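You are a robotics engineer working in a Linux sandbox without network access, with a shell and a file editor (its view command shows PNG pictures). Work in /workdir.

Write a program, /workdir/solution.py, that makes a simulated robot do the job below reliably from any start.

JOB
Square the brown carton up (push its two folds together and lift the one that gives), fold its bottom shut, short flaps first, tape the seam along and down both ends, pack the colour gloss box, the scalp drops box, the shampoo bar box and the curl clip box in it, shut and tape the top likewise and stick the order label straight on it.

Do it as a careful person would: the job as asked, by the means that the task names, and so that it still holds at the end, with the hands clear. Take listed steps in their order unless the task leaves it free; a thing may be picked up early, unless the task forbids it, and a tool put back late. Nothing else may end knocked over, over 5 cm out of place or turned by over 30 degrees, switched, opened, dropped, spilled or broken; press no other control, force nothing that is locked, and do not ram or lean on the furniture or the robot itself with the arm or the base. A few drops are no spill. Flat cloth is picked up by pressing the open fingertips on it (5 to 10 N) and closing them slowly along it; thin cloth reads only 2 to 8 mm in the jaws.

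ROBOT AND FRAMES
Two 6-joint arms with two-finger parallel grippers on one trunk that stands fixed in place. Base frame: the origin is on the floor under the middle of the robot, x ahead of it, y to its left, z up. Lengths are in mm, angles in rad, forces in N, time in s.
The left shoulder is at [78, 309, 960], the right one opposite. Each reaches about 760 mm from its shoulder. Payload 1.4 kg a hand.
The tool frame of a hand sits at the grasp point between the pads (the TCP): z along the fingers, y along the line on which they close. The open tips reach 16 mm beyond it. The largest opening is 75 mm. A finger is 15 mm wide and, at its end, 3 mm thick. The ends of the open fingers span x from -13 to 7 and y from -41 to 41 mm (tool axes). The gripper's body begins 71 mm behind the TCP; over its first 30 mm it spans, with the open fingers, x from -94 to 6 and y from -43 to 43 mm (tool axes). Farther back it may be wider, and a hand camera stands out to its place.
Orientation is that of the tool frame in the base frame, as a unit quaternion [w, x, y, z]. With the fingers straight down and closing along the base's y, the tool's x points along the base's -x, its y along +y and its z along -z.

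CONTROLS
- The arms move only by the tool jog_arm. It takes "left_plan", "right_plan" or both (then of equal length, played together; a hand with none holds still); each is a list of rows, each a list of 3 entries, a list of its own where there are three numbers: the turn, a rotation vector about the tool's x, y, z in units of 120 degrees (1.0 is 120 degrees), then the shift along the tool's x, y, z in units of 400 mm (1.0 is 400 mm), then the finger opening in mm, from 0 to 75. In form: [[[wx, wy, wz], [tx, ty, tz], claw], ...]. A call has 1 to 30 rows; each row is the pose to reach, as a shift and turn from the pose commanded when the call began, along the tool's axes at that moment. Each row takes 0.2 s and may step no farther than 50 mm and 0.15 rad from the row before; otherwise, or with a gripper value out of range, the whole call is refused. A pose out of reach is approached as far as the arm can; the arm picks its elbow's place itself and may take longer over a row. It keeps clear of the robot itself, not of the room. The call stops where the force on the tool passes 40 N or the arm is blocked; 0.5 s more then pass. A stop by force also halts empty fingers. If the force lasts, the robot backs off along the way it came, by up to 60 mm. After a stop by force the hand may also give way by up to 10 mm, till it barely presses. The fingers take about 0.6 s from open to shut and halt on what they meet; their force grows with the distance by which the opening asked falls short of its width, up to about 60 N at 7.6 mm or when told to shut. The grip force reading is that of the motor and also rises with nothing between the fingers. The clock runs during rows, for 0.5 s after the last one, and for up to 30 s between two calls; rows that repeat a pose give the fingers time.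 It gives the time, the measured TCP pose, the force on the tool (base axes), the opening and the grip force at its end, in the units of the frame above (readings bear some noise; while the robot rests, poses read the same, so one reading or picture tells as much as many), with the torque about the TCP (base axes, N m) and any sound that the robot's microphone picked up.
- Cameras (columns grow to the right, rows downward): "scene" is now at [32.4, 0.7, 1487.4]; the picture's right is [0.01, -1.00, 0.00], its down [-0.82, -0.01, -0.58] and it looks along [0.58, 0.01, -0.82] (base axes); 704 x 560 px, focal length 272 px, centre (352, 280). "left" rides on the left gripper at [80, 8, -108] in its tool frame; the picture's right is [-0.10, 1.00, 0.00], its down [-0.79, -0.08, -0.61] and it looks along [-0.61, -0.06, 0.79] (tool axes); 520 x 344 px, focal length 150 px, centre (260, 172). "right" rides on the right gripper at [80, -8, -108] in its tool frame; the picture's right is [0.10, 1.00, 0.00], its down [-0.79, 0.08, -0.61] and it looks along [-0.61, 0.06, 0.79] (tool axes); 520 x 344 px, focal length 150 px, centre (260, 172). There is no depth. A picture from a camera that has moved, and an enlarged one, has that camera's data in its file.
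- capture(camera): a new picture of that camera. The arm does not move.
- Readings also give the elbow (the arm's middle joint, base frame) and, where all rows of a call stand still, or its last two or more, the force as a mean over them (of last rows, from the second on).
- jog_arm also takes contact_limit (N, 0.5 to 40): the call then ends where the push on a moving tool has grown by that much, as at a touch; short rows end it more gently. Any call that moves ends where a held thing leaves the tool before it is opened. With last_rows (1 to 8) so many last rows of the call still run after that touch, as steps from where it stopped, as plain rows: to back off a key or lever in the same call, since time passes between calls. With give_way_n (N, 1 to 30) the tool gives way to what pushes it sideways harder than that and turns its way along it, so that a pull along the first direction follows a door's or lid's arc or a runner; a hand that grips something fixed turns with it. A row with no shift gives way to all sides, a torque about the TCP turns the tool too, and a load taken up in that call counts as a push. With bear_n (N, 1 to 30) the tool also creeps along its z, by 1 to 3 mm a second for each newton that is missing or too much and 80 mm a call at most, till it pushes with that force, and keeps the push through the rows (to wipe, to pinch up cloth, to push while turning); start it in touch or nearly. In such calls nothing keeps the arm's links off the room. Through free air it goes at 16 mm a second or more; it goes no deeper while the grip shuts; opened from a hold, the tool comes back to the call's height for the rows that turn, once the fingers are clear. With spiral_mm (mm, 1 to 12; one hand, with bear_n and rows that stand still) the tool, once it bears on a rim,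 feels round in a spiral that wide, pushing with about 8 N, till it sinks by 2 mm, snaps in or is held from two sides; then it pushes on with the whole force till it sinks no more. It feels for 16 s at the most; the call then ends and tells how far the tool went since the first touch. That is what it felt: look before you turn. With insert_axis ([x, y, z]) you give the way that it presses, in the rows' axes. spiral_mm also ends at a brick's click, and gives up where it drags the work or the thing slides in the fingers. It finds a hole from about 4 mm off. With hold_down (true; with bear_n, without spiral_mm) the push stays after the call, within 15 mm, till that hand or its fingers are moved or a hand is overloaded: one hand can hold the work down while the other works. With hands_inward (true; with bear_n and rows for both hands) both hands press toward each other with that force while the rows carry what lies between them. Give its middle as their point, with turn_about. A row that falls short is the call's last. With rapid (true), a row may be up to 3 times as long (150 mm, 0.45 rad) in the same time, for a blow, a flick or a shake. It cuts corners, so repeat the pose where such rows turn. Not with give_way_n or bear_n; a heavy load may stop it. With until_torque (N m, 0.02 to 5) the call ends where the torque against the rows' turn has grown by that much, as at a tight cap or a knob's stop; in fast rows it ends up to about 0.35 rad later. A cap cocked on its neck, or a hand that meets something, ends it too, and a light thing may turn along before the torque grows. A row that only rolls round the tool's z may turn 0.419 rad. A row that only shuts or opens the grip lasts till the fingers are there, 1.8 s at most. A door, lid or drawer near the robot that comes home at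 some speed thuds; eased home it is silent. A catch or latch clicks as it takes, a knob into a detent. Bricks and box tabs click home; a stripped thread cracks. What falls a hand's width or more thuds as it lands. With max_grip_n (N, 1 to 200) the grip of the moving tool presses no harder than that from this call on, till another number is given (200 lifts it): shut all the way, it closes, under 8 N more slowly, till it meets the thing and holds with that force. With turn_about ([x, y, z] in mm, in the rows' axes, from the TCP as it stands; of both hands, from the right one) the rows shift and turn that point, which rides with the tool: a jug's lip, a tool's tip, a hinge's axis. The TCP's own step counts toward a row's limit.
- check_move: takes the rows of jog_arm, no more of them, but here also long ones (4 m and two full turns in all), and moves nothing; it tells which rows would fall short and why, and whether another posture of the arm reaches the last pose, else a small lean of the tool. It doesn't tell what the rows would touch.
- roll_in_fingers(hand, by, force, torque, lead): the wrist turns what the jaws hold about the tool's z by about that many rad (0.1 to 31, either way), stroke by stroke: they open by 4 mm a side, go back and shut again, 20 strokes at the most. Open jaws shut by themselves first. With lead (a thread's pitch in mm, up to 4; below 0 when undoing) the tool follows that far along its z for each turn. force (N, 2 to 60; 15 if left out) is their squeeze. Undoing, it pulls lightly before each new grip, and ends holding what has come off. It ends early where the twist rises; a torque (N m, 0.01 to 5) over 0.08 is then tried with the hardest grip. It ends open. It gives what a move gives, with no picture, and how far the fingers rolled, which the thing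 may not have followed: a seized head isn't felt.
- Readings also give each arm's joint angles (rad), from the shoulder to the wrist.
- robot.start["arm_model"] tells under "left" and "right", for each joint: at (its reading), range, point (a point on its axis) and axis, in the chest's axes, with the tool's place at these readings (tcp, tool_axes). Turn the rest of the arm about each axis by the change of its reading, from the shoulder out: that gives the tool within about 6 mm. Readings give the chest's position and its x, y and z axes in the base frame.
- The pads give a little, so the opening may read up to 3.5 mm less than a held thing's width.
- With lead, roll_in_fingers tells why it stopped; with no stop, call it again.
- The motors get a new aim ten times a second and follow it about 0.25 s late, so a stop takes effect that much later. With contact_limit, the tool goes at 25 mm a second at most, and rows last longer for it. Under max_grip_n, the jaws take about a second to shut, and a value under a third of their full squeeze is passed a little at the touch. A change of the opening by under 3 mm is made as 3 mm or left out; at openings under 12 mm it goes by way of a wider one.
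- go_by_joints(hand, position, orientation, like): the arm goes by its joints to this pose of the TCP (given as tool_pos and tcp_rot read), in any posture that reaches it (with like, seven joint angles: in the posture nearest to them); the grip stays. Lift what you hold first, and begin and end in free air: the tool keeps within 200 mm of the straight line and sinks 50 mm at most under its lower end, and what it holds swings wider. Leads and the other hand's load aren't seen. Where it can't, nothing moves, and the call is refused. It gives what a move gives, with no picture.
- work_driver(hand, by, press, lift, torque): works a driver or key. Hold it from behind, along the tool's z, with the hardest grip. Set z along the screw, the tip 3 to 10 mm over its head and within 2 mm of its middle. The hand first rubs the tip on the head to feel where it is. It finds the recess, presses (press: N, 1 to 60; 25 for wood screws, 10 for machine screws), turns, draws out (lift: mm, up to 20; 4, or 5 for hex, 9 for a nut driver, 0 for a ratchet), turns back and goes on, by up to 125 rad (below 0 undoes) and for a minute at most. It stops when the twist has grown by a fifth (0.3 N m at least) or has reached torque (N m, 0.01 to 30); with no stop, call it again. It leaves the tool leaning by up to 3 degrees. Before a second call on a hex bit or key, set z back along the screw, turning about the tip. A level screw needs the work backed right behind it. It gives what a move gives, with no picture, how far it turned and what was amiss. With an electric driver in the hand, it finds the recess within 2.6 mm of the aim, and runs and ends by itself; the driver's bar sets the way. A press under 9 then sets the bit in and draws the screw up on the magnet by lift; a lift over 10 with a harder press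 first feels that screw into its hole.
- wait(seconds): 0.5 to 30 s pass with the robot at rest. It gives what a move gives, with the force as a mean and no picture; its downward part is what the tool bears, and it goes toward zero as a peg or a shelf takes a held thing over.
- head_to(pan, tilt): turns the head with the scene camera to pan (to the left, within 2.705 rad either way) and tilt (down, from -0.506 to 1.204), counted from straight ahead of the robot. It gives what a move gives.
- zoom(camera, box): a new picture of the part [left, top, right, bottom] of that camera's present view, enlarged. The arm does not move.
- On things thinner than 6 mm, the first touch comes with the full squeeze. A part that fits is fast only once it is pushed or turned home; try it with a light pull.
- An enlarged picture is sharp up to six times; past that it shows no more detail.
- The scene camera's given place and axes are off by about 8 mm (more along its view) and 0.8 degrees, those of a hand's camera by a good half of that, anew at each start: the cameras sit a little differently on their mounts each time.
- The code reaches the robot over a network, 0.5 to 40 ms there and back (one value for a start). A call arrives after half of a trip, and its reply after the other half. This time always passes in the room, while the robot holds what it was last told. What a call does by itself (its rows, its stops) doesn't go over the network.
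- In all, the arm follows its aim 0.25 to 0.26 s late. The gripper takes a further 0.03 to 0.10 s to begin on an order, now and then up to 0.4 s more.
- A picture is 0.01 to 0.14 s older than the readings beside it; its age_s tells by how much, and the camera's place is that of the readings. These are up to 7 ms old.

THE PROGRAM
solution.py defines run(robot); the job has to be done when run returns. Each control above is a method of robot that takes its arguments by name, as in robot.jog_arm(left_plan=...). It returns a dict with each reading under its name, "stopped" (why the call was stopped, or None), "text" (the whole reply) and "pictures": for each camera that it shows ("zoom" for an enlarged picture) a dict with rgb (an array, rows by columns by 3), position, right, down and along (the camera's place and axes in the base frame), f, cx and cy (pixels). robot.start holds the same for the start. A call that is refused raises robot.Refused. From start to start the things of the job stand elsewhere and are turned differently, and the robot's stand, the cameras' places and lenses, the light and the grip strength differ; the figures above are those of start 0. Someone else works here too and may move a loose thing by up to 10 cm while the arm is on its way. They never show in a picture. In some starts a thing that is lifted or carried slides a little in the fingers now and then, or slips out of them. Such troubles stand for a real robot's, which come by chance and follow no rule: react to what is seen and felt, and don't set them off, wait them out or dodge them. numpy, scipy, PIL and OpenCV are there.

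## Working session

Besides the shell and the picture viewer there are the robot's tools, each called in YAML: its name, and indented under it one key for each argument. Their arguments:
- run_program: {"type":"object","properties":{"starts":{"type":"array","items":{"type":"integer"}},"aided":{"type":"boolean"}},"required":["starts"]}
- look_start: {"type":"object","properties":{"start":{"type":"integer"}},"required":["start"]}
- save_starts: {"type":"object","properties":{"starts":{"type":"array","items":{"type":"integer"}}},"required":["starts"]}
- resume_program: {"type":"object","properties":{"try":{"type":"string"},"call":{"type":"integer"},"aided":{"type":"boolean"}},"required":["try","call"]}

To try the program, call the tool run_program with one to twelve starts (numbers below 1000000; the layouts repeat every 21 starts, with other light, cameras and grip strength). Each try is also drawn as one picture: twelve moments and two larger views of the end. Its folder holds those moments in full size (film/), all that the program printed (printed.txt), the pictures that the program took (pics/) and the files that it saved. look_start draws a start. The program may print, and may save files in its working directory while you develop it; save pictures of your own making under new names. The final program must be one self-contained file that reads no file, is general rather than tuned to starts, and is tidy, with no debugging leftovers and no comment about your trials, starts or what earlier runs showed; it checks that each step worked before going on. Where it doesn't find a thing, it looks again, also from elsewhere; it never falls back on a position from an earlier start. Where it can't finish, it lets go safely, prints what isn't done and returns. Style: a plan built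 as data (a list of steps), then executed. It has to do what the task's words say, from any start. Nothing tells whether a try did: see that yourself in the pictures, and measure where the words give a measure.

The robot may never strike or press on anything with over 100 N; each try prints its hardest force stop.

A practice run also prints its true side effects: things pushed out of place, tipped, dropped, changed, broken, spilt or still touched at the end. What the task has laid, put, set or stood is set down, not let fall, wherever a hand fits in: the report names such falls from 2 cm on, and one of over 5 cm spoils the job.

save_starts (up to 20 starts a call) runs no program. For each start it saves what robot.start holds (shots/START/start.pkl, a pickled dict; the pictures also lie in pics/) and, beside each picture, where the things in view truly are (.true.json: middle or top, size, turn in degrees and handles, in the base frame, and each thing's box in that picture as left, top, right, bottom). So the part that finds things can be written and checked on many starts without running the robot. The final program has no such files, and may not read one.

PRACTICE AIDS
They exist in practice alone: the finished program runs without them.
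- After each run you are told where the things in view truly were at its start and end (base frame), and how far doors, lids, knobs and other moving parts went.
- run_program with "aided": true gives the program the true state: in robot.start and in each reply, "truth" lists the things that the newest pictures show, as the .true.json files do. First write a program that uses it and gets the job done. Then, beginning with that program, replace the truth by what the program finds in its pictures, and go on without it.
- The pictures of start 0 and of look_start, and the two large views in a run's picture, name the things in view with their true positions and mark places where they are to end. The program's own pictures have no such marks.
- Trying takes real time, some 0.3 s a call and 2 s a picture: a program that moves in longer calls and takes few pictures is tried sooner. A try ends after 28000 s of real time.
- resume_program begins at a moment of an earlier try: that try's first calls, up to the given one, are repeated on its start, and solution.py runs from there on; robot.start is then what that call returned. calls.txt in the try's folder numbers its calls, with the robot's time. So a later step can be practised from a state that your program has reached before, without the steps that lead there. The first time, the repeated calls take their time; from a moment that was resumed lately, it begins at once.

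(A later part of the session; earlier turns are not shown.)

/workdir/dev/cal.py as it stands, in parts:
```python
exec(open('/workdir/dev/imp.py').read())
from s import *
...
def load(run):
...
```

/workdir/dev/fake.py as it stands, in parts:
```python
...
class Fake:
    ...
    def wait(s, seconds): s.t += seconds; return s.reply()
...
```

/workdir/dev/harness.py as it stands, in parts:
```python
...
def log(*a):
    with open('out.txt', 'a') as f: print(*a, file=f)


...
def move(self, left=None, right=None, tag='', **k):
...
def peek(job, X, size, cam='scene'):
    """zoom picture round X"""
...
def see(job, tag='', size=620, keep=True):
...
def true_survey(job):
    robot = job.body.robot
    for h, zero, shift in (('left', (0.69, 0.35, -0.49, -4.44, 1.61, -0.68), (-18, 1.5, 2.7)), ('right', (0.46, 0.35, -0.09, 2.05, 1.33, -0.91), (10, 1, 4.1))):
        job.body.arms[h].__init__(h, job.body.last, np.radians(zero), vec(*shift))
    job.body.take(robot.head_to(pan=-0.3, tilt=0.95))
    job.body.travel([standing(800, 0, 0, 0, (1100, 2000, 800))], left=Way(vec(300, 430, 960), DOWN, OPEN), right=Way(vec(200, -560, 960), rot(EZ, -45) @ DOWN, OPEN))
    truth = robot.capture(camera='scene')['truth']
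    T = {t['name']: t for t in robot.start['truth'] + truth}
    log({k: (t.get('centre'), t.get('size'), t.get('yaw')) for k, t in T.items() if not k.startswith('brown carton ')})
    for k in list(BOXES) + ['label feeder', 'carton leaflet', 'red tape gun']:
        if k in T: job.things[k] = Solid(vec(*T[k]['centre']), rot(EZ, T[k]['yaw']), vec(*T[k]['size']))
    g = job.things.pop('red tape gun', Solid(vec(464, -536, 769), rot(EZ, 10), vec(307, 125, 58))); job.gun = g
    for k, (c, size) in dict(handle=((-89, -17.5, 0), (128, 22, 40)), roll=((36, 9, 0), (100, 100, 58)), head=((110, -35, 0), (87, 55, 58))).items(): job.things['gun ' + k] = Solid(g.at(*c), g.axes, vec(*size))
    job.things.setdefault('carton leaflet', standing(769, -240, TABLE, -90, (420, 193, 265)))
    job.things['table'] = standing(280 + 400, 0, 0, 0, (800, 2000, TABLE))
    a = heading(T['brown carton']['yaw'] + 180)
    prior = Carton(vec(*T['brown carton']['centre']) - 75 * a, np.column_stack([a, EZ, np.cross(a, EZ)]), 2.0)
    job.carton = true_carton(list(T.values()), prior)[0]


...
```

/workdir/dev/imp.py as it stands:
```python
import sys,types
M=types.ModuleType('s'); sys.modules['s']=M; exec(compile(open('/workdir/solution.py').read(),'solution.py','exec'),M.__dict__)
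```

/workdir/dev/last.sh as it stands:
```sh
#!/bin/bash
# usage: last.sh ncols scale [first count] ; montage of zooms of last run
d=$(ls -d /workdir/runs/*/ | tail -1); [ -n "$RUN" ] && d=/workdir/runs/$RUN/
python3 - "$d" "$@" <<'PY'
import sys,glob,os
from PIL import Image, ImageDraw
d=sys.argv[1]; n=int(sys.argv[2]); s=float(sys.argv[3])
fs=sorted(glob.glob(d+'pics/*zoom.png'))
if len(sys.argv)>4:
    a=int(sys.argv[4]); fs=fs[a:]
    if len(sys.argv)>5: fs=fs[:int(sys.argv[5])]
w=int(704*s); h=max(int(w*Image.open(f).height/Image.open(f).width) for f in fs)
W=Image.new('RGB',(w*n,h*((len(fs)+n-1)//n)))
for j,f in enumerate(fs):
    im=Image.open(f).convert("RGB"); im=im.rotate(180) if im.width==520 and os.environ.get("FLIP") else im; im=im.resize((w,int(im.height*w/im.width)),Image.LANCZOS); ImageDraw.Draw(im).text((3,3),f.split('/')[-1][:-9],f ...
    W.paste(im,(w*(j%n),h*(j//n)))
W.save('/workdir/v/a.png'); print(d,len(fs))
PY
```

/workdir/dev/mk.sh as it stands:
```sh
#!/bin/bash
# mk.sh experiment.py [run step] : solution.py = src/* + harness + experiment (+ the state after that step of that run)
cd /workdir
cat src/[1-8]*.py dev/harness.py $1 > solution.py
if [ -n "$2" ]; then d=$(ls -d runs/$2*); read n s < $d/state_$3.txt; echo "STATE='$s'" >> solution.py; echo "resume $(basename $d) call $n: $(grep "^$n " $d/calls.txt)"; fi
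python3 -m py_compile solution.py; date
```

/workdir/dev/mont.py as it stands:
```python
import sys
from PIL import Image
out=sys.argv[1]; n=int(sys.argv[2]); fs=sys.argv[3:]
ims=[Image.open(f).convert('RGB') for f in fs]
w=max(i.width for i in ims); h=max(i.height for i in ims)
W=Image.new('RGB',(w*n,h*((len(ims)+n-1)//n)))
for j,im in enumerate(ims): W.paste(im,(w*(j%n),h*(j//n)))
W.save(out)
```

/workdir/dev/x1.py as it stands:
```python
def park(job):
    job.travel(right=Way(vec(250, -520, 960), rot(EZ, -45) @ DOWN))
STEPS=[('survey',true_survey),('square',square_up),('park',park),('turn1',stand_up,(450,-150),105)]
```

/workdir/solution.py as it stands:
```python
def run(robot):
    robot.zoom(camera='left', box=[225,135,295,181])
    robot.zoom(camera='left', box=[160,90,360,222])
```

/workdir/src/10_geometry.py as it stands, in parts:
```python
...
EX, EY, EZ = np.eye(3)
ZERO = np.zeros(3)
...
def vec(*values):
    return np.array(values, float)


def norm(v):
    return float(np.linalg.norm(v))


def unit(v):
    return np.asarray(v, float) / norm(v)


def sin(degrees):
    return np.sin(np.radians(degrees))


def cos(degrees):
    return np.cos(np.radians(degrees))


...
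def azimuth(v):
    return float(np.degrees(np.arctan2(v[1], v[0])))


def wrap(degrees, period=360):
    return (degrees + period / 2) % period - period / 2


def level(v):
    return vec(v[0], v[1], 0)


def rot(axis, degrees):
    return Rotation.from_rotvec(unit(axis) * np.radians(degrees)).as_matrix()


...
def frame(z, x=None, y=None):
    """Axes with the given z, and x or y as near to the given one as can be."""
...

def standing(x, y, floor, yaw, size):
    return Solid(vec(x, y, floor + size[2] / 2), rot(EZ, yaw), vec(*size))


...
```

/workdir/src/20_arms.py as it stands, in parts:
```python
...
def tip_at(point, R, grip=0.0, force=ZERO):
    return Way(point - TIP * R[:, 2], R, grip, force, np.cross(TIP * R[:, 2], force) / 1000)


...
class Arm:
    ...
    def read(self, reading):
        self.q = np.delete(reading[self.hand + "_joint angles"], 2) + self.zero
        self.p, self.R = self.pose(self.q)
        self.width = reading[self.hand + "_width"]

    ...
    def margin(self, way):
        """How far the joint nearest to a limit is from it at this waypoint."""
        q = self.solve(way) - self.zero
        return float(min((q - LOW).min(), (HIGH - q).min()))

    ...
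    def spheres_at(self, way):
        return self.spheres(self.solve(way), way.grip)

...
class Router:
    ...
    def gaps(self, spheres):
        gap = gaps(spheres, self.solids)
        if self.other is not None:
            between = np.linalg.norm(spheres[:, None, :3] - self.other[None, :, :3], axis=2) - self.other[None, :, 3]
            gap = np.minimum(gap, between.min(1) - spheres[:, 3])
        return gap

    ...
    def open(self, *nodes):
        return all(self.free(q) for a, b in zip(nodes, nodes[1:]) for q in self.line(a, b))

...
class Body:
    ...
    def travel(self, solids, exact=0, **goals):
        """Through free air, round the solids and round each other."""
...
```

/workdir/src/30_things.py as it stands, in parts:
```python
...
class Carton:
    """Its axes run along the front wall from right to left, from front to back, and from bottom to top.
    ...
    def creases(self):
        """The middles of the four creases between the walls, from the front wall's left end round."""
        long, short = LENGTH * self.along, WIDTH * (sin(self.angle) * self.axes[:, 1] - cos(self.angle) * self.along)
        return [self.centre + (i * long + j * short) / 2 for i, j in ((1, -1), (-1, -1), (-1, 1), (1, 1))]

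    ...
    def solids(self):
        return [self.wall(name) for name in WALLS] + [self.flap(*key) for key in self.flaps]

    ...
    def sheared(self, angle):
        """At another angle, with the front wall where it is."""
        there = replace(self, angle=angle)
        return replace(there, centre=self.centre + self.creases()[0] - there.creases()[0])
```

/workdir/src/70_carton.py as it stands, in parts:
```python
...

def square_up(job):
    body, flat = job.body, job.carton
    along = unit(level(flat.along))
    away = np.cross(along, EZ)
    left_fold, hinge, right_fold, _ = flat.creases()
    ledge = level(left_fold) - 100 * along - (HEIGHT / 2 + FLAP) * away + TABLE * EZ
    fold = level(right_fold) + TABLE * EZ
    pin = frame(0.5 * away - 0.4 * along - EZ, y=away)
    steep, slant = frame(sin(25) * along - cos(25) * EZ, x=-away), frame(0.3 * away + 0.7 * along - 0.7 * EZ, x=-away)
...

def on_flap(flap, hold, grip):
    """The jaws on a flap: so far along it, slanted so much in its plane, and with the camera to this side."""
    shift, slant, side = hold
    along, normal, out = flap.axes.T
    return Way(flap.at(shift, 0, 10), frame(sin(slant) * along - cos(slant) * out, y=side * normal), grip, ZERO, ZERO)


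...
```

resume_program:
  try: "032_start12"
  call: 23

```text
start 12: the program ran to its end; ended at 35 s after 2 calls; force stops 0; side effects: po carton front bottom is still touched; picture: runs/033_start12/film.png
truly, at the start (base frame, mm): brown carton middle [440.0, -145.0, 742.0], turned -90.0 degrees; colour gloss box middle [359.0, 245.0, 758.0], turned 14.0 degrees; brown carton inside top [398.0, -145.0, 818.0], turned -90.0 degrees; scalp drops box middle [491.0, 96.0, 758.0], turned 84.0 degrees; shampoo bar box middle [310.0, 81.0, 755.0], turned -53.0 degrees; curl clip box middle [533.0, 201.0, 752.0], turned -28.0 degrees; order label middle [590.0, 80.0, 815.0], turned -90.0 degrees; brown carton left bottom flap middle [358.0, -110.0, 748.0], turned to 0.0 degrees (shut 90.0, open 0.0); brown carton front bottom flap middle [354.0, -145.0, 742.0], turned to 0.0 degrees (shut 90.0, open 0.0); brown carton left wall middle [440.0, -110.0, 748.0], turned to 2.0 degrees (shut 90.0, open 0.0); brown carton back bottom flap middle [354.0, -295.0, 751.0], turned to 0.0 degrees (shut 90.0, open 0.0); brown carton left top flap middle [522.0, -110.0, 748.0], turned to 0.0 degrees (shut 90.0, open 0.0); brown carton front top flap middle [526.0, -145.0, 742.0], turned to 0.0 degrees (shut 90.0, open 0.0); brown carton back wall middle [440.0, -295.0, 751.0], turned to 178.0 degrees (shut 90.0, open 0.0); brown carton back top flap middle [526.0, -295.0, 751.0], turned to 0.0 degrees (shut 90.0, open 0.0); label feeder middle [616.0, 80.0, 777.0], turned -90.0 degrees
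truly, at the end (base frame, mm): brown carton middle [449.0, -145.0, 742.0], turned -93.0 degrees; colour gloss box middle [359.0, 245.0, 758.0], turned 14.0 degrees; brown carton inside top [407.0, -143.0, 818.0], turned -93.0 degrees; scalp drops box middle [491.0, 96.0, 758.0], turned 84.0 degrees; shampoo bar box middle [310.0, 81.0, 755.0], turned -53.0 degrees; curl clip box middle [533.0, 201.0, 752.0], turned -28.0 degrees; order label middle [590.0, 80.0, 815.0], turned -90.0 degrees; brown carton front bottom flap middle [363.0, -140.0, 742.0], turned to -0.0 degrees (shut 90.0, open 0.0); brown carton left bottom flap middle [369.0, -105.0, 748.0], turned to 0.0 degrees (shut 90.0, open 0.0); brown carton right wall middle [438.0, -330.0, 744.0], turned to 2.0 degrees (shut 90.0, open 0.0); red tape gun middle [463.0, -541.0, 769.0], turned 6.0 degrees; brown carton left wall middle [451.0, -110.0, 748.0], turned to 2.0 degrees (shut 90.0, open 0.0); brown carton back wall middle [440.0, -295.0, 751.0], turned to 178.0 degrees (shut 90.0, open 0.0); brown carton right bottom flap middle [356.0, -325.0, 744.0], turned to -0.0 degrees (shut 90.0, open 0.0); brown carton back top flap middle [526.0, -300.0, 751.0], turned to 0.0 degrees (shut 90.0, open 0.0); brown carton back bottom flap middle [354.0, -290.0, 751.0], turned to 0.0 degrees (shut 90.0, open 0.0)
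truly, parts that move: brown carton left bottom flap turns from 90 (shut) to 0 (open) degrees: 0 at the start, 0 to 0 on the way, 0 at the end; brown carton front bottom flap turns from 90 (shut) to 0 (open) degrees: 0 at the start, 0 to 0 on the way, -0 at the end; brown carton left wall turns from 90 (shut) to 0 (open) degrees: 2 at the start, 2 to 2 on the way, 2 at the end; brown carton back bottom flap turns from 90 (shut) to 0 (open) degrees: 0 at the start, 0 to 0 on the way, 0 at the end; brown carton left top flap turns from 90 (shut) to 0 (open) degrees: 0 at the start, 0 to 0 on the way, 0 at the end; brown carton front top flap turns from 90 (shut) to 0 (open) degrees: 0 at the start, 0 to 0 on the way, 0 at the end; brown carton back wall turns from 90 (shut) to 0 (open) degrees: 178 at the start, 178 to 178 on the way, 178 at the end; brown carton back top flap turns from 90 (shut) to 0 (open) degrees: 0 at the start, 0 to 0 on the way, 0 at the end
```

resume_program:
  try: "028_start12"
  call: 20

```text
start 12: the program ran to its end; ended at 37 s after 2 calls; force stops 0; side effects: po carton front bottom is still touched; po carton right is still touched; picture: runs/034_start12/film.png
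truly, at the start (base frame, mm): brown carton middle [440.0, -145.0, 742.0], turned -90.0 degrees; colour gloss box middle [359.0, 245.0, 758.0], turned 14.0 degrees; brown carton inside top [398.0, -145.0, 818.0], turned -90.0 degrees; scalp drops box middle [491.0, 96.0, 758.0], turned 84.0 degrees; shampoo bar box middle [310.0, 81.0, 755.0], turned -53.0 degrees; curl clip box middle [533.0, 201.0, 752.0], turned -28.0 degrees; order label middle [590.0, 80.0, 815.0], turned -90.0 degrees; brown carton left bottom flap middle [358.0, -110.0, 748.0], turned to 0.0 degrees (shut 90.0, open 0.0); brown carton front bottom flap middle [354.0, -145.0, 742.0], turned to 0.0 degrees (shut 90.0, open 0.0); brown carton left wall middle [440.0, -110.0, 748.0], turned to 2.0 degrees (shut 90.0, open 0.0); brown carton back bottom flap middle [354.0, -295.0, 751.0], turned to 0.0 degrees (shut 90.0, open 0.0); brown carton left top flap middle [522.0, -110.0, 748.0], turned to 0.0 degrees (shut 90.0, open 0.0); brown carton front top flap middle [526.0, -145.0, 742.0], turned to 0.0 degrees (shut 90.0, open 0.0); brown carton back wall middle [440.0, -295.0, 751.0], turned to 178.0 degrees (shut 90.0, open 0.0); brown carton back top flap middle [526.0, -295.0, 751.0], turned to 0.0 degrees (shut 90.0, open 0.0); label feeder middle [616.0, 80.0, 777.0], turned -90.0 degrees
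truly, at the end (base frame, mm): brown carton middle [442.0, -142.0, 743.0], turned -89.0 degrees; colour gloss box middle [359.0, 245.0, 758.0], turned 14.0 degrees; brown carton inside top [398.0, -143.0, 819.0], turned -89.0 degrees; scalp drops box middle [491.0, 96.0, 758.0], turned 84.0 degrees; shampoo bar box middle [310.0, 81.0, 755.0], turned -53.0 degrees; curl clip box middle [533.0, 201.0, 752.0], turned -28.0 degrees; order label middle [590.0, 80.0, 815.0], turned -90.0 degrees; brown carton front bottom flap middle [355.0, -143.0, 742.0], turned to 0.7 degrees (shut 90.0, open 0.0); brown carton left bottom flap middle [358.0, -103.0, 771.0], turned to 0.0 degrees (shut 90.0, open 0.0); brown carton right wall middle [444.0, -323.0, 768.0], turned to 19.8 degrees (shut 90.0, open 0.0); brown carton back wall middle [443.0, -283.0, 797.0], turned to 160.2 degrees (shut 90.0, open 0.0); brown carton right bottom flap middle [362.0, -325.0, 767.0], turned to -0.0 degrees (shut 90.0, open 0.0); red tape gun middle [464.0, -537.0, 769.0], turned 10.0 degrees; brown carton left wall middle [440.0, -102.0, 772.0], turned to 19.8 degrees (shut 90.0, open 0.0); brown carton back top flap middle [530.0, -282.0, 799.0], turned to 0.0 degrees (shut 90.0, open 0.0); brown carton back bottom flap middle [357.0, -285.0, 796.0], turned to 0.0 degrees (shut 90.0, open 0.0)
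truly, parts that move: brown carton left bottom flap turns from 90 (shut) to 0 (open) degrees: 0 at the start, 0 to 0 on the way, 0 at the end; brown carton front bottom flap turns from 90 (shut) to 0 (open) degrees: 0 at the start, 0 to 0.7 on the way, 0.7 at the end; brown carton left wall turns from 90 (shut) to 0 (open) degrees: 2 at the start, 2 to 19.8 on the way, 19.8 at the end; brown carton back bottom flap turns from 90 (shut) to 0 (open) degrees: 0 at the start, 0 to 0 on the way, 0 at the end; brown carton left top flap turns from 90 (shut) to 0 (open) degrees: 0 at the start, 0 to 0 on the way, 0 at the end; brown carton front top flap turns from 90 (shut) to 0 (open) degrees: 0 at the start, 0 to 0 on the way, 0 at the end; brown carton back wall turns from 90 (shut) to 0 (open) degrees: 178 at the start, 160.2 to 178 on the way, 160.2 at the end; brown carton back top flap turns from 90 (shut) to 0 (open) degrees: 0 at the start, 0 to 0 on the way, 0 at the end
```

```bash
cd /workdir && python3 dev/mont.py v/a.png 2 $(ls runs/033*/pics/*zoom.png | tail -2) $(ls runs/034*/pics/*zoom.png | tail -2) && python3 -c "
from PIL import Image
im=Image.open('v/a.png'); im.resize((1456,963),Image.LANCZOS).rotate(180).save('v/a.png')"
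```

```text
(no output)
```

View /workdir/v/a.png

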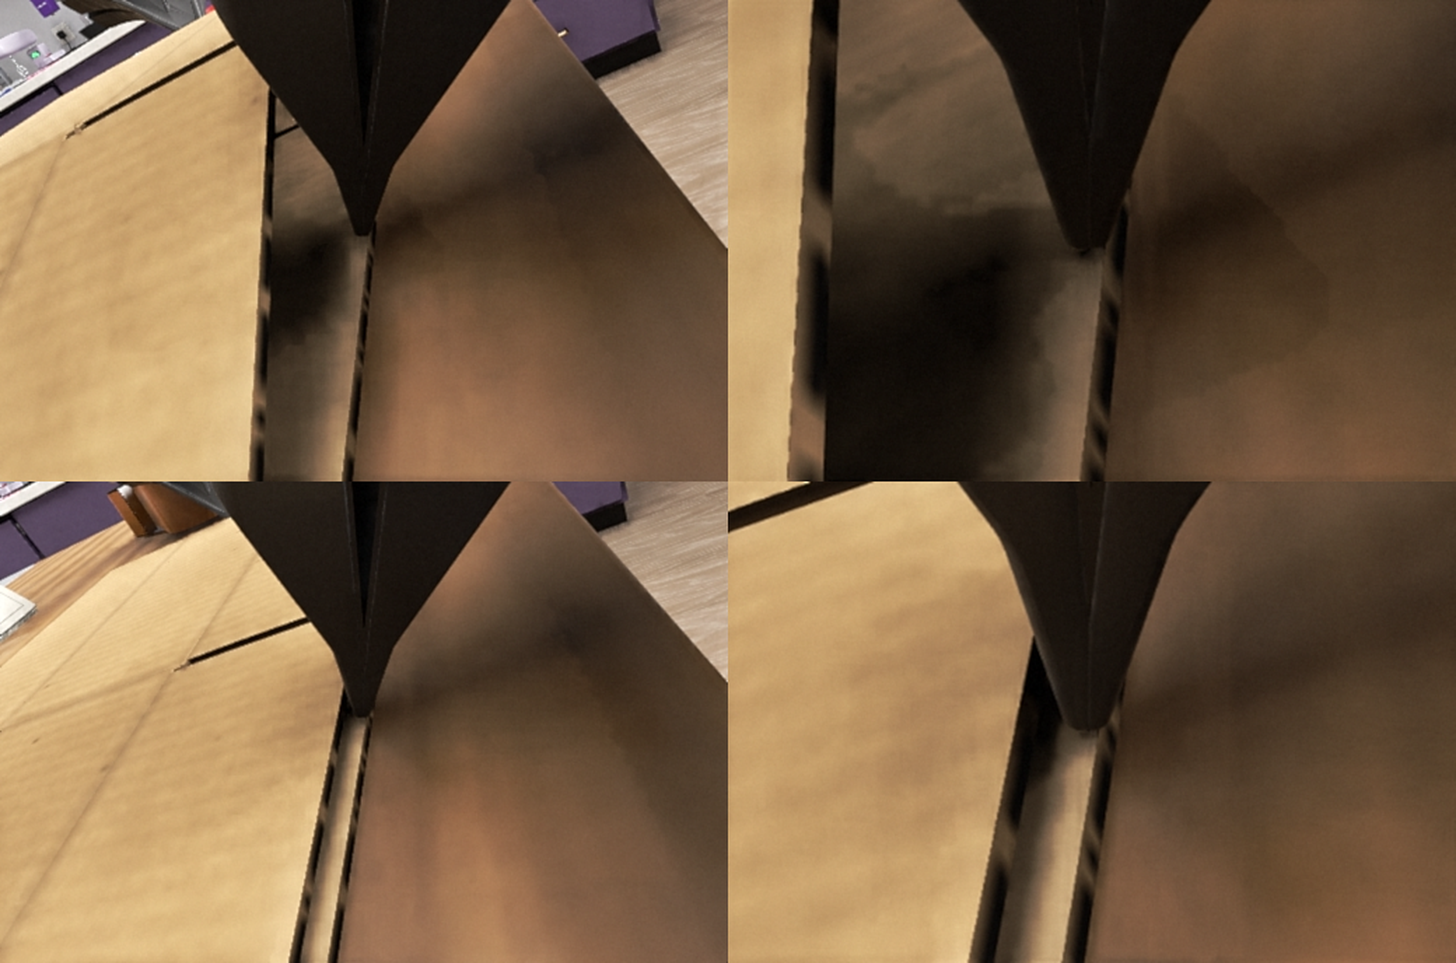

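```bash
cd /workdir && dev/mk.sh dev/x1.py >/dev/null; cat dev/x2.py; cat > /tmp/p.py <<'E'
exec(open('dev/imp.py').read())
from s import *
import pickle
st=pickle.load(open('shots/12/start.pkl','rb')); arm=Arm('left',st)
flat=Carton(vec(440,-220,746),np.column_stack([EY,EZ,EX]),2.0).put((440,-220))
along=EY; away=EX; A=flat.creases()[0]
for d in (70,100,125):
  for t in (0.5,0.65,0.8,1.0):
    for a in (0.2,0.4,0.6):
        pin=frame(t*away-a*along-EZ,y=away); p=level(A)-d*along-122*away+744*EZ; w=tip_at(p,pin)
        g=np.array([gaps(arm.spheres_at(w),flat.sheared(th).solids()) for th in range(20,140,10)])
        print(d,t,a,'margin %.2f'%arm.margin(w),'finger %.0f hand %.0f'%(g[:,6:16].min(),g[:,16:].min()),'trunk %.0f'%gaps(arm.spheres_at(w),TRUNK).min())
E
python3 /tmp/p.py | awk 'NR%3==2 || $1==100'
```

```text
def wrench(arm):
    return np.linalg.solve(jacobian(arm.hand, arm.q).T, STIFFNESS * (arm.command - arm.q))[:3]
def rub(job):
    body, c = job.body, job.carton
    L, R = c.centre + vec(-20, 110, 0), c.centre + vec(-20, -110, 0); L[2] = R[2] = 750
    RL = job.aim('left', [(L, job.solids())], -EZ, 30); RR = job.aim('right', [(R, job.solids())], -EZ, 30)
    job.travel(left=tip_at(L + 40 * EZ, RL), right=tip_at(R + 40 * EZ, RR))
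    body.move(tip_at(L + 8 * EZ, RL), tip_at(R + 8 * EZ, RR), exact=1)
    body.move(tip_at(L, RL, force=-6 * EZ), tip_at(R, RR, force=-6 * EZ), hold=2, tag='press')
    s = vec(-15, -25, 0); f = -6 * EZ + 2.5 * unit(s)
    body.move(tip_at(L + s, RL, force=f), tip_at(R + s, RR, force=f), step=5, hold=2, tag='drag')
    see(job, 'dragged')
    L, R = L + s, R + s
    body.move(tip_at(L, RL, force=-30 * EZ), tip_at(R, RR, force=-10 * EZ), hold=2, tag='pin')
    for d in (70, -10):
        body.move(right=tip_at(R + d * EY, RR, force=-10 * EZ), step=5, hold=1, tag='rub'); log(wrench(body.right), body.last['right_force'])
        see(job, 'rubbed')
    body.move(tip_at(L, RL), tip_at(R, RR), hold=1)
    body.move(tip_at(L + 50 * EZ, RL), tip_at(R + 50 * EZ, RR))
    for d in (70, -10):
        body.move(right=tip_at(R + d * EY + 50 * EZ, RR), step=5, hold=1, tag='air'); log(wrench(body.right), body.last['right_force'])
    see(job, 'left')
STEPS=[('survey',true_survey),('rub',rub),('square',square_up),('turn1',tumble,(440,-200),105,(90,))]
70 0.5 0.4 margin 1.26 finger 5 hand -4 trunk 55
70 0.65 0.4 margin 1.18 finger 10 hand 8 trunk 36
70 0.8 0.4 margin 1.07 finger 15 hand 17 trunk 19
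70 1.0 0.4 margin 0.94 finger 19 hand 28 trunk -0
100 0.5 0.2 margin 1.08 finger 7 hand -2 trunk 52
100 0.5 0.4 margin 1.21 finger 5 hand -4 trunk 55
100 0.5 0.6 margin 1.24 finger 3 hand -7 trunk 58
100 0.65 0.2 margin 1.07 finger 12 hand 10 trunk 32
100 0.65 0.4 margin 1.16 finger 10 hand 8 trunk 36
100 0.65 0.6 margin 1.21 finger 8 hand 4 trunk 39
100 0.8 0.2 margin 0.97 finger 16 hand 20 trunk 14
100 0.8 0.4 margin 1.06 finger 15 hand 17 trunk 19
100 0.8 0.6 margin 1.16 finger 13 hand 14 trunk 23
100 1.0 0.2 margin 0.85 finger 20 hand 30 trunk -6
100 1.0 0.4 margin 0.93 finger 19 hand 28 trunk -0
100 1.0 0.6 margin 1.03 finger 18 hand 24 trunk 5
125 0.5 0.4 margin 1.14 finger 4 hand -4 trunk 55
125 0.65 0.4 margin 1.13 finger 10 hand 8 trunk 36
125 0.8 0.4 margin 1.05 finger 14 hand 17 trunk 19
125 1.0 0.4 margin 0.92 finger 19 hand 28 trunk -0
```

```bash
cd /workdir && python3 - <<'E'
s=open('src/10_geometry.py').read()
s=s.replace('''

def standing(''','''
    def outline(self):
        """Points along the edges, as spheres of no size."""
        corners = self.corners()
        points = np.concatenate([np.linspace(corners[i], corners[i | bit], int(side / 20) + 2)
                                 for bit, side in zip((4, 2, 1), self.size) for i in range(8) if not i & bit])
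        return np.column_stack([points, np.zeros(len(points))])


def standing(''')
s=s.rstrip('\n')+'''


def clearance(solids, others):
    return float(gaps(np.vstack([solid.outline() for solid in solids]), others).min())


def best_of(options, score):
    """The option that scores highest; score is told the best so far, and may give up on an option that cannot beat it."""
    best, high = None, -np.inf
    for option in options:
        value = score(option, high)
        if value > high:
            best, high = option, value
    return best, high


'''
open('src/10_geometry.py','w').write(s)
s=open('src/70_carton.py').read()
i=s.index('def square_up'); j=s.index('def on_flap')
s=s[:i]+'''class Squaring:
    """The hands' places for squaring a flat carton: the left one pins the ledge by which the lower layer's flap
    stands out, and so holds the left fold, while the right one pushes the right fold toward it and lifts it."""

    def __init__(self, flat):
        self.along = along = unit(level(flat.along))
        self.away = away = np.cross(along, EZ)
        left_fold, self.hinge = (level(crease) + TABLE * EZ for crease in flat.creases()[:2])
        self.ledge = left_fold - 115 * along - (HEIGHT / 2 + FLAP) * away
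        self.pin = frame(0.75 * away - 0.4 * along - EZ, y=away)
        self.slant = frame(0.3 * away + 0.7 * along - 0.7 * EZ, x=-away)

    def pinning(self, depth, height, force=ZERO):
        return tip_at(self.ledge + depth * self.away + height * EZ, self.pin, force=force)

    def pushing(self, angle, radius, tilt=None, push=0.0, height=0.0):
        R = self.slant if tilt is None else frame(sin(tilt) * self.along - cos(tilt) * EZ, x=-self.away)
        point = self.hinge + radius * (sin(angle) * EZ - cos(angle) * self.along) + height * EZ
        return tip_at(point, R, force=push * (self.along + EZ / 3))


def clear_the_way(job):
    """Slide the flat carton to where it can be squared and bent past square without touching anything."""
    flat, around = job.carton, job.solids("carton")
    loose = job.solids("carton", "table")

    def score(shift, high):
        there = flat.put(flat.centre[:2] + shift[:2], rot(EZ, shift[2] - azimuth(flat.along)) @ flat.axes)
        plan, cost = Squaring(there), norm(shift[:2]) / 400 + abs(shift[2] - azimuth(flat.along)) / 200
        ease = min(1.0, (plan.ledge[0] - job.edge) / 15)
        checks = (lambda: job.body.ease("right", [(plan.pushing(0, 166, 25), around), (plan.pushing(21, 141, 45), around), (plan.pushing(137, 110), around)]),
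                  lambda: job.body.ease("left", [(plan.pinning(-8, 4), around)]),
                  lambda: min(clearance(there.sheared(angle).solids(), loose) for angle in (2, 135)) / 8)
        for check in checks:
            if ease - cost > high:
                ease = min(ease, check())
        return ease - cost

    shifts = sorted(product(range(-60, 101, 10), range(-90, 91, 10), range(75, 111, 5)), key=lambda s: norm(s[:2]))
    shift, ease = best_of(shifts, score)
    log('spot', shift, round(ease, 2))
    goal = flat.put(flat.centre[:2] + shift[:2], rot(EZ, shift[2] - azimuth(flat.along)) @ flat.axes)
    if norm(shift[:2]) > 0 or abs(shift[2] - azimuth(flat.along)) > 3:
        slide(job, goal, {"left": (115, 5, -15), "right": (-115, 5, -15)})


def slide(job, goal, spots):
    """Drag the carton over the table with a fingertip on each of two spots, given in its own axes."""
    body, start = job.body, job.carton
    twist = wrap(azimuth(goal.along) - azimuth(start.along))
    course = {h: [start.centre + f * (goal.centre - start.centre) + rot(EZ, f * twist) @ start.axes @ spot for f in np.linspace(0, 1, 5)]
              for h, spot in spots.items()}
    R = {h: job.aim(h, [(points[0], job.solids()), (points[-1], job.solids("carton"))], -EZ, 36) for h, points in course.items()}
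    job.travel(**{h: tip_at(points[0] + 35 * EZ, R[h]) for h, points in course.items()})
    body.move(**{h: tip_at(points[0] + 8 * EZ, R[h]) for h, points in course.items()}, exact=1)
    body.move(**{h: tip_at(points[0], R[h], force=-6 * EZ) for h, points in course.items()}, hold=1, tag='press')
    body.move(**{h: [tip_at(b, R[h], force=2.5 * unit(b - a + 1e-6) - 6 * EZ) for a, b in zip(points, points[1:])] for h, points in course.items()},
              step=6, hold=1, tag='slid')
    body.move(**{h: [tip_at(points[-1], R[h]), tip_at(points[-1] + 40 * EZ, R[h])] for h, points in course.items()})
    job.carton = goal
    log('goal', goal.centre); see(job, 'slid')


def square_up(job):
    body, flat = job.body, job.carton
    plan = Squaring(flat)
    job.travel(left=plan.pinning(-12, 35), right=plan.pushing(0, 166, 25, height=35))
    body.move(plan.pinning(-8, 10), plan.pushing(0, 166, 25, height=10), exact=1)
    body.move(plan.pinning(-8, 0, -2 * EZ), plan.pushing(0, 166, 25, height=-6), hold=2, tag='table')
    table = body.left.tip[2] - TABLE
    for depth in (-8, 1, 5, 8):
        body.move(plan.pinning(depth, table + 6), exact=3)
    body.move(plan.pinning(8, table + 3, 2 * plan.away - 12 * EZ), hold=2, tag='press')
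    peek(job, body.left.tip, 70, 'left')
    body.move(right=plan.pushing(0, 142, 25, 2, height=-6), step=4, hold=2, tag='touch')
    body.move(right=[plan.pushing(angle, 141, tilt, 3) for angle, tilt in ((6, 25), (13, 32), (21, 45))], step=3, turn=2, hold=1, tag='lift')
    see(job, 'lifted')
    body.move(right=[plan.pushing(angle, radius, push=push) for angle, radius, push in ((30, 135, 3), (42, 125, 3), (60, 120, 1), (80, 120, 1), (100, 120, 1))],
              step=8, turn=3)
    body.move(right=[plan.pushing(120, 112), plan.pushing(137, 110)], step=8, hold=2, tag='over')
    see(job, 'over')
    peek(job, body.left.tip, 70, 'left')
    body.wait(6)
    body.move(right=[plan.pushing(angle, 110) for angle in (120, 100, 80, 60)], step=12)
    body.move([plan.pinning(8, 15), plan.pinning(-35, 30)], plan.pushing(60, 150), step=15)
    job.carton = flat.sheared(85)
    see(job, 'rest')


'''+s[j:]
open('src/70_carton.py','w').write(s)
s=open('dev/harness.py').read()
s=s.replace("job.things['table'] = standing(280 + 400, 0, 0, 0, (800, 2000, TABLE))","job.edge = 262; job.things['table'] = standing(job.edge + 400, 0, TABLE - 40, 0, (800, 2000, 40))")
s=s.replace("job.body.travel([standing(800","job.body.travel(TRUNK + [standing(800")
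open('dev/harness.py','w').write(s)
E
sed -i "s/('square',square_up)/('clear',clear_the_way),('square',square_up)/" dev/x1.py
dev/mk.sh dev/x1.py; python3 dev/fake.py | tail -n +2 | cut -c1-90; python3 - <<'E'
exec(open("/workdir/dev/cal2.py").read().split("\nif __name__")[0])
p,R=pickle.load(open('/tmp/par.pkl','rb')); S=[P for P in load('031') if P['name']=='007_scene'][0]
for u,v in ((170,409),(700,405)):
    d=R[0]@vec((u-352)/S['f'],(v-280)/S['f'],1); print(p[0]+d*(740-p[0][2])/d[2])
E
```

```text
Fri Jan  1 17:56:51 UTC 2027
== survey done #3 t=5.5 cpu=0.1
spot (-30, -10, 75) 0.51
aim left 0.92 [0.2, -0.07, -0.98] [-0.74, -0.67, -0.1]
aim right 1.0 [0.0, 0.0, -1.0] [0.2, -0.98, 0.0]
  press #7 t=13.9 l tip=[ 425.  -105.   751.3] e=[ 0. -0.  0.] re=[-0. -0. -0.] w=0.0
  press #7 t=13.9 r tip=[ 425.  -335.   751.7] e=[-0.  0.  0.] re=[-0.  0. -0.] w=0.0
  slid #8 t=17.0 l tip=[ 425.3 -115.   751.3] e=[-0.  0. -0.] re=[ 0.  0. -0.] w=0.0
  slid #8 t=17.0 r tip=[ 365.7 -337.2  751.7] e=[0. 0. 0.] re=[ 0. -0. -0.] w=0.0
goal [ 410.  -230.   746.5]
== clear done #9 t=18.5 cpu=11.5
  table #13 t=27.5 l tip=[ 300.6 -128.3  740. ] e=[ 0. -0.  0.] re=[-0.  0.  0.] w=0.0
  table #13 t=27.5 r tip=[ 358.  -424.2  734. ] e=[-0.  0.  0.] re=[ 0.  0. -0.] w=0.0
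  press #18 t=33.8 l tip=[ 316.1 -132.4  743. ] e=[ 0. -0.  0.] re=[-0. -0. -0.] w=0.0
  touch #19 t=35.9 r tip=[ 364.2 -401.   734. ] e=[ 0. -0.  0.] re=[-0. -0. -0.] w=0.0
  lift #20 t=40.6 r tip=[ 366.9 -391.   790.5] e=[ 0. -0. -0.] re=[-0. -0. -0.] w=0.0
  over #22 t=49.6 r tip=[ 421.7 -186.2  815. ] e=[-0.  0. -0.] re=[-0.  0.  0.] w=0.0
== square done #25 t=61.4 cpu=0.2
== park done #26 t=64.3 cpu=0.0
hold left [-50, 50, 1] 0.59
  clamped #29 t=74.0 l tip=[ 353.9 -111.5  902.7] e=[0. 0. 0.] re=[-0. -0. -0.] w=0.0
  led #30 t=75.7 l tip=[ 355.1 -123.5  968.3] e=[-0.  0. -0.] re=[ 0. -0. -0.] w=0.0
  led #31 t=77.6 l tip=[ 365.3 -133.1 1013.5] e=[0. 0. 0.] re=[0. 0. 0.] w=0.0
  led #32 t=79.3 l tip=[ 376.3 -137.2 1028.2] e=[0. 0. 0.] re=[ 0. -0. -0.] w=0.0
  led #33 t=80.8 l tip=[ 428.8 -123.2 1006.9] e=[0. 0. 0.] re=[ 0. -0.  0.] w=0.0
  led #34 t=82.1 l tip=[ 477.3 -110.2  982.1] e=[ 0. -0. -0.] re=[ 0. -0.  0.] w=0.0
  led #35 t=83.0 l tip=[ 497.3 -104.8  966.5] e=[ 0. -0.  0.] re=[0. 0. 0.] w=0.0
  led #36 t=83.9 l tip=[515.7 -99.9 947.7] e=[ 0. -0.  0.] re=[ 0. -0.  0.] w=0.0
== turn1 done #38 t=86.3 cpu=1.2

[254.8 370.9 740. ]
[ 250.6 -688.   740. ]
```

```bash
cd /workdir && sed -i 's/job.edge = 262/job.edge = 254/' dev/harness.py && dev/mk.sh dev/x1.py
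```

```text
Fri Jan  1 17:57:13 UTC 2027
```

run_program:
  starts: [12]
  aided: true

```text
start 12: the program ran to its end; ended at 115 s after 67 calls; force stops 0; side effects: none; picture: runs/035_start12/film.png
truly, at the start (base frame, mm): brown carton middle [440.0, -145.0, 742.0], turned -90.0 degrees; colour gloss box middle [359.0, 245.0, 758.0], turned 14.0 degrees; brown carton inside top [398.0, -145.0, 818.0], turned -90.0 degrees; scalp drops box middle [491.0, 96.0, 758.0], turned 84.0 degrees; shampoo bar box middle [310.0, 81.0, 755.0], turned -53.0 degrees; curl clip box middle [533.0, 201.0, 752.0], turned -28.0 degrees; order label middle [590.0, 80.0, 815.0], turned -90.0 degrees; brown carton left bottom flap middle [358.0, -110.0, 748.0], turned to 0.0 degrees (shut 90.0, open 0.0); brown carton front bottom flap middle [354.0, -145.0, 742.0], turned to 0.0 degrees (shut 90.0, open 0.0); brown carton left wall middle [440.0, -110.0, 748.0], turned to 2.0 degrees (shut 90.0, open 0.0); brown carton back bottom flap middle [354.0, -295.0, 751.0], turned to 0.0 degrees (shut 90.0, open 0.0); brown carton left top flap middle [522.0, -110.0, 748.0], turned to 0.0 degrees (shut 90.0, open 0.0); brown carton front top flap middle [526.0, -145.0, 742.0], turned to 0.0 degrees (shut 90.0, open 0.0); brown carton back wall middle [440.0, -295.0, 751.0], turned to 178.0 degrees (shut 90.0, open 0.0); brown carton back top flap middle [526.0, -295.0, 751.0], turned to 0.0 degrees (shut 90.0, open 0.0); label feeder middle [616.0, 80.0, 777.0], turned -90.0 degrees
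truly, at the end (base frame, mm): brown carton middle [375.0, -169.0, 864.0], turned -75.0 degrees; colour gloss box middle [359.0, 245.0, 758.0], turned 14.0 degrees; brown carton inside top [449.0, -149.0, 906.0], turned -75.0 degrees; scalp drops box middle [491.0, 96.0, 758.0], turned 84.0 degrees; shampoo bar box middle [310.0, 81.0, 755.0], turned -53.0 degrees; curl clip box middle [533.0, 201.0, 752.0], turned -28.0 degrees; order label middle [590.0, 80.0, 815.0], turned -90.0 degrees; brown carton left bottom flap middle [420.0, -41.0, 946.0], turned to 0.1 degrees (shut 90.0, open 0.0); brown carton back bottom flap middle [524.0, -130.0, 950.0], turned to -0.8 degrees (shut 90.0, open 0.0); brown carton left wall middle [420.0, -41.0, 864.0], turned to 89.7 degrees (shut 90.0, open 0.0); brown carton back wall middle [523.0, -130.0, 864.0], turned to 90.3 degrees (shut 90.0, open 0.0); brown carton front bottom flap middle [375.0, -169.0, 950.0], turned to -0.0 degrees (shut 90.0, open 0.0); brown carton right bottom flap middle [477.0, -257.0, 946.0], turned to 0.2 degrees (shut 90.0, open 0.0); brown carton left top flap middle [420.0, -41.0, 782.0], turned to -0.0 degrees (shut 90.0, open 0.0); brown carton back top flap middle [523.0, -130.0, 778.0], turned to 0.1 degrees (shut 90.0, open 0.0); brown carton right wall middle [478.0, -258.0, 864.0], turned to 89.7 degrees (shut 90.0, open 0.0)
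truly, parts that move: brown carton left bottom flap turns from 90 (shut) to 0 (open) degrees: 0 at the start, 0 to 0.1 on the way, 0.1 at the end; brown carton front bottom flap turns from 90 (shut) to 0 (open) degrees: 0 at the start, 0 to 0 on the way, -0 at the end; brown carton left wall turns from 90 (shut) to 0 (open) degrees: 2 at the start, 2 to 135 on the way, 89.7 at the end; brown carton back bottom flap turns from 90 (shut) to 0 (open) degrees: 0 at the start, -6 to 0 on the way, -0.8 at the end; brown carton left top flap turns from 90 (shut) to 0 (open) degrees: 0 at the start, 0 to 0 on the way, -0 at the end; brown carton front top flap turns from 90 (shut) to 0 (open) degrees: 0 at the start, 0 to 0 on the way, 0 at the end; brown carton back wall turns from 90 (shut) to 0 (open) degrees: 178 at the start, 45 to 178 on the way, 90.3 at the end; brown carton back top flap turns from 90 (shut) to 0 (open) degrees: 0 at the start, 0 to 0.1 on the way, 0.1 at the end
```

```bash
cd /workdir && d=$(ls -d runs/*/ | tail -1); tail -n +3 $d/out.txt; FLIP=1 dev/last.sh 6 0.4
```

```text
spot (-30, -10, 75) 0.51
aim left 0.92 [0.2, -0.07, -0.98] [-0.74, -0.67, -0.1]
aim right 1.0 [0.0, 0.0, -1.0] [0.2, -0.98, 0.0]
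  press #8 t=26.4 l tip=[ 422.8 -100.8  751. ] e=[-2.1  4.  -0.2] re=[0.8 0.6 0.1] w=0.0
  press #8 t=26.4 r tip=[ 424.3 -334.4  754. ] e=[-0.8  0.6  2.3] re=[ 0.3 -0.1 -0.2] w=0.0
  slid #9 t=29.6 l tip=[ 429.7 -117.4  751.3] e=[ 4.2 -2.1  0. ] re=[-0.9 -0.8  0. ] w=0.0
  slid #9 t=29.6 r tip=[ 371.8 -339.8  755.5] e=[ 5.7 -2.4  3.8] re=[-0.6 -1.5  0.1] w=0.0
goal [ 410.  -230.   746.5]
  SEE slid #12 c=[ 422.2 -234.8  746.5] psi=75.3 up=[0.  0.1] ang=2.0 bb=0 bt=-0 fb=0 ft=0 lb=0 lt=-0 err=0.7
== clear done #12 t=31.2 cpu=10.8
  table #17 t=41.8 l tip=[ 313.  -132.1  744. ] e=[0.8 1.5 4. ] re=[ 0.4 -0.2  0.2] w=0.0
  table #17 t=41.8 r tip=[ 370.7 -429.3  744.1] e=[-0.4 -0.  10.1] re=[ 0.2  0.3 -0.2] w=0.0
  press #28 t=55.4 l tip=[ 328.  -134.1  745. ] e=[ 0.3  3.5 -1.8] re=[0.7 0.2 0.2] w=0.0
  touch #31 t=57.6 r tip=[ 380.  -414.3  745.2] e=[ 2.4 -8.1 11.2] re=[-0.3 -0.9 -0.3] w=0.0
  lift #32 t=62.4 r tip=[ 385.2 -405.8  787.2] e=[ 4.9 -9.3 -3. ] re=[-2.4 -1.7  0.1] w=0.0
  SEE lifted #33 c=[ 426.8 -229.4  769.5] psi=75.0 up=[-2.2  0.5] ang=16.1 bb=0 bt=0 fb=-0 lb=0 lt=-0 rb=-0 err=0.5
  over #35 t=71.7 r tip=[ 433.2 -193.1  820.9] e=[-0.4 -2.4  5.7] re=[0.8 0.2 0.1] w=0.0
  SEE over #36 c=[ 462.  -104.   796.5] psi=76.4 up=[0.2 0.2] ang=135.0 bb=0 bt=0 fb=-0 ft=0 lb=0 rb=0 rt=-0 err=1.3
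  SEE rest #42 c=[ 450.1 -154.1  818.7] psi=76.6 up=[0.1 0. ] ang=90.7 bb=0 bt=0 fb=-0 lb=0 rb=0 rt=-0 err=0.5
== square done #42 t=84.5 cpu=0.5
== park done #43 t=87.5 cpu=0.0
hold left [-50, 50, 1] 0.59
  SEE ready #48 c=[ 450.1 -154.1  818.7] psi=76.6 up=[ 0.1 -0. ] ang=90.7 bb=0 bt=0 fb=-0 lb=0 lt=-0 rb=0 err=0.6
  clamped #49 t=101.0 l tip=[375.6 -97.9 899.5] e=[-0.9 -1.1 -4. ] re=[ 0.4  0.5 -0.5] w=13.8
  SEE clamped #50 c=[ 450.2 -153.9  820.8] psi=76.6 up=[ 1.  -0.3] ang=90.6 bb=-1 bt=0 fb=-0 lb=0 lt=-0 rb=0 err=0.6
  led #51 t=103.0 l tip=[ 374.  -115.2  983. ] e=[ 4.2 -3.7 13.2] re=[-1.3 -3.2 -0.7] w=3.0
  SEE led #52 c=[ 403.8 -156.3  866.9] psi=85.9 up=[28.9 -1.7] ang=90.3 bb=-6 bt=0 fb=-0 lb=0 lt=-0 rb=0 err=0.7
  led #53 t=105.0 l tip=[ 373.9 -121.4 1007.3] e=[ 2.4  1.9 -6.7] re=[ 1.1 -0.8 -0.1] w=2.9
  SEE led #54 c=[ 336.1 -160.9  892.9] psi=96.2 up=[-22.4  -3.9] ang=90.4 bb=-2 bt=0 fb=-0 lb=0 lt=-0 rb=0 err=0.7
  led #55 t=106.9 l tip=[ 379.2 -125.7 1021. ] e=[ 4.1  4.  -7.4] re=[ 1.4 -0.8  0.3] w=2.9
  SEE led #56 c=[ 306.4 -182.   932. ] psi=105.3 up=[ 1.8 -1.1] ang=90.4 bb=-2 bt=0 fb=-0 lb=0 lt=-0 rb=0 err=0.8
  led #57 t=108.5 l tip=[ 429.1 -110.4  998.6] e=[ 1.5  5.2 -8.1] re=[1.5 0.3 1.2] w=2.9
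  SEE led #58 c=[ 349.3 -170.4  917.8] psi=106.3 up=[7.5 0. ] ang=90.4 bb=-2 bt=0 fb=-0 lb=0 lt=-0 rb=0 err=0.7
  led #59 t=110.0 l tip=[478.2 -97.4 975. ] e=[ 2.2  5.2 -6.7] re=[1.2 0.6 1.1] w=2.9
  SEE led #60 c=[ 408.9 -155.8  889.7] psi=106.4 up=[ 6.  -0.5] ang=90.4 bb=-2 bt=0 fb=-0 lb=0 lt=-0 rb=0 err=0.8
  led #61 t=111.1 l tip=[495.3 -91.9 963.6] e=[-0.5  5.5 -2.5] re=[0.8 0.8 0.4] w=2.9
  SEE led #62 c=[ 429.8 -149.6  874.9] psi=105.7 up=[ 2.3 -0.9] ang=90.4 bb=-2 bt=0 fb=-0 lb=0 lt=-0 rb=0 err=0.5
  led #63 t=112.2 l tip=[511.9 -92.6 953.9] e=[-2.2  0.2  6.1] re=[-0.6  0.7 -0.1] w=2.9
  SEE led #64 c=[ 448.8 -149.4  864. ] psi=104.9 up=[-0. -0.] ang=89.8 bb=-1 bt=0 fb=-0 lb=0 lt=-0 rb=0 err=0.6
  SEE free #67 c=[ 448.9 -149.4  864. ] psi=104.9 up=[-0. -0.] ang=89.7 bb=-1 bt=0 fb=-0 lb=0 lt=-0 rb=0 err=0.6
== turn1 done #67 t=114.7 cpu=1.6
/workdir/runs/035_start12/ 16
```

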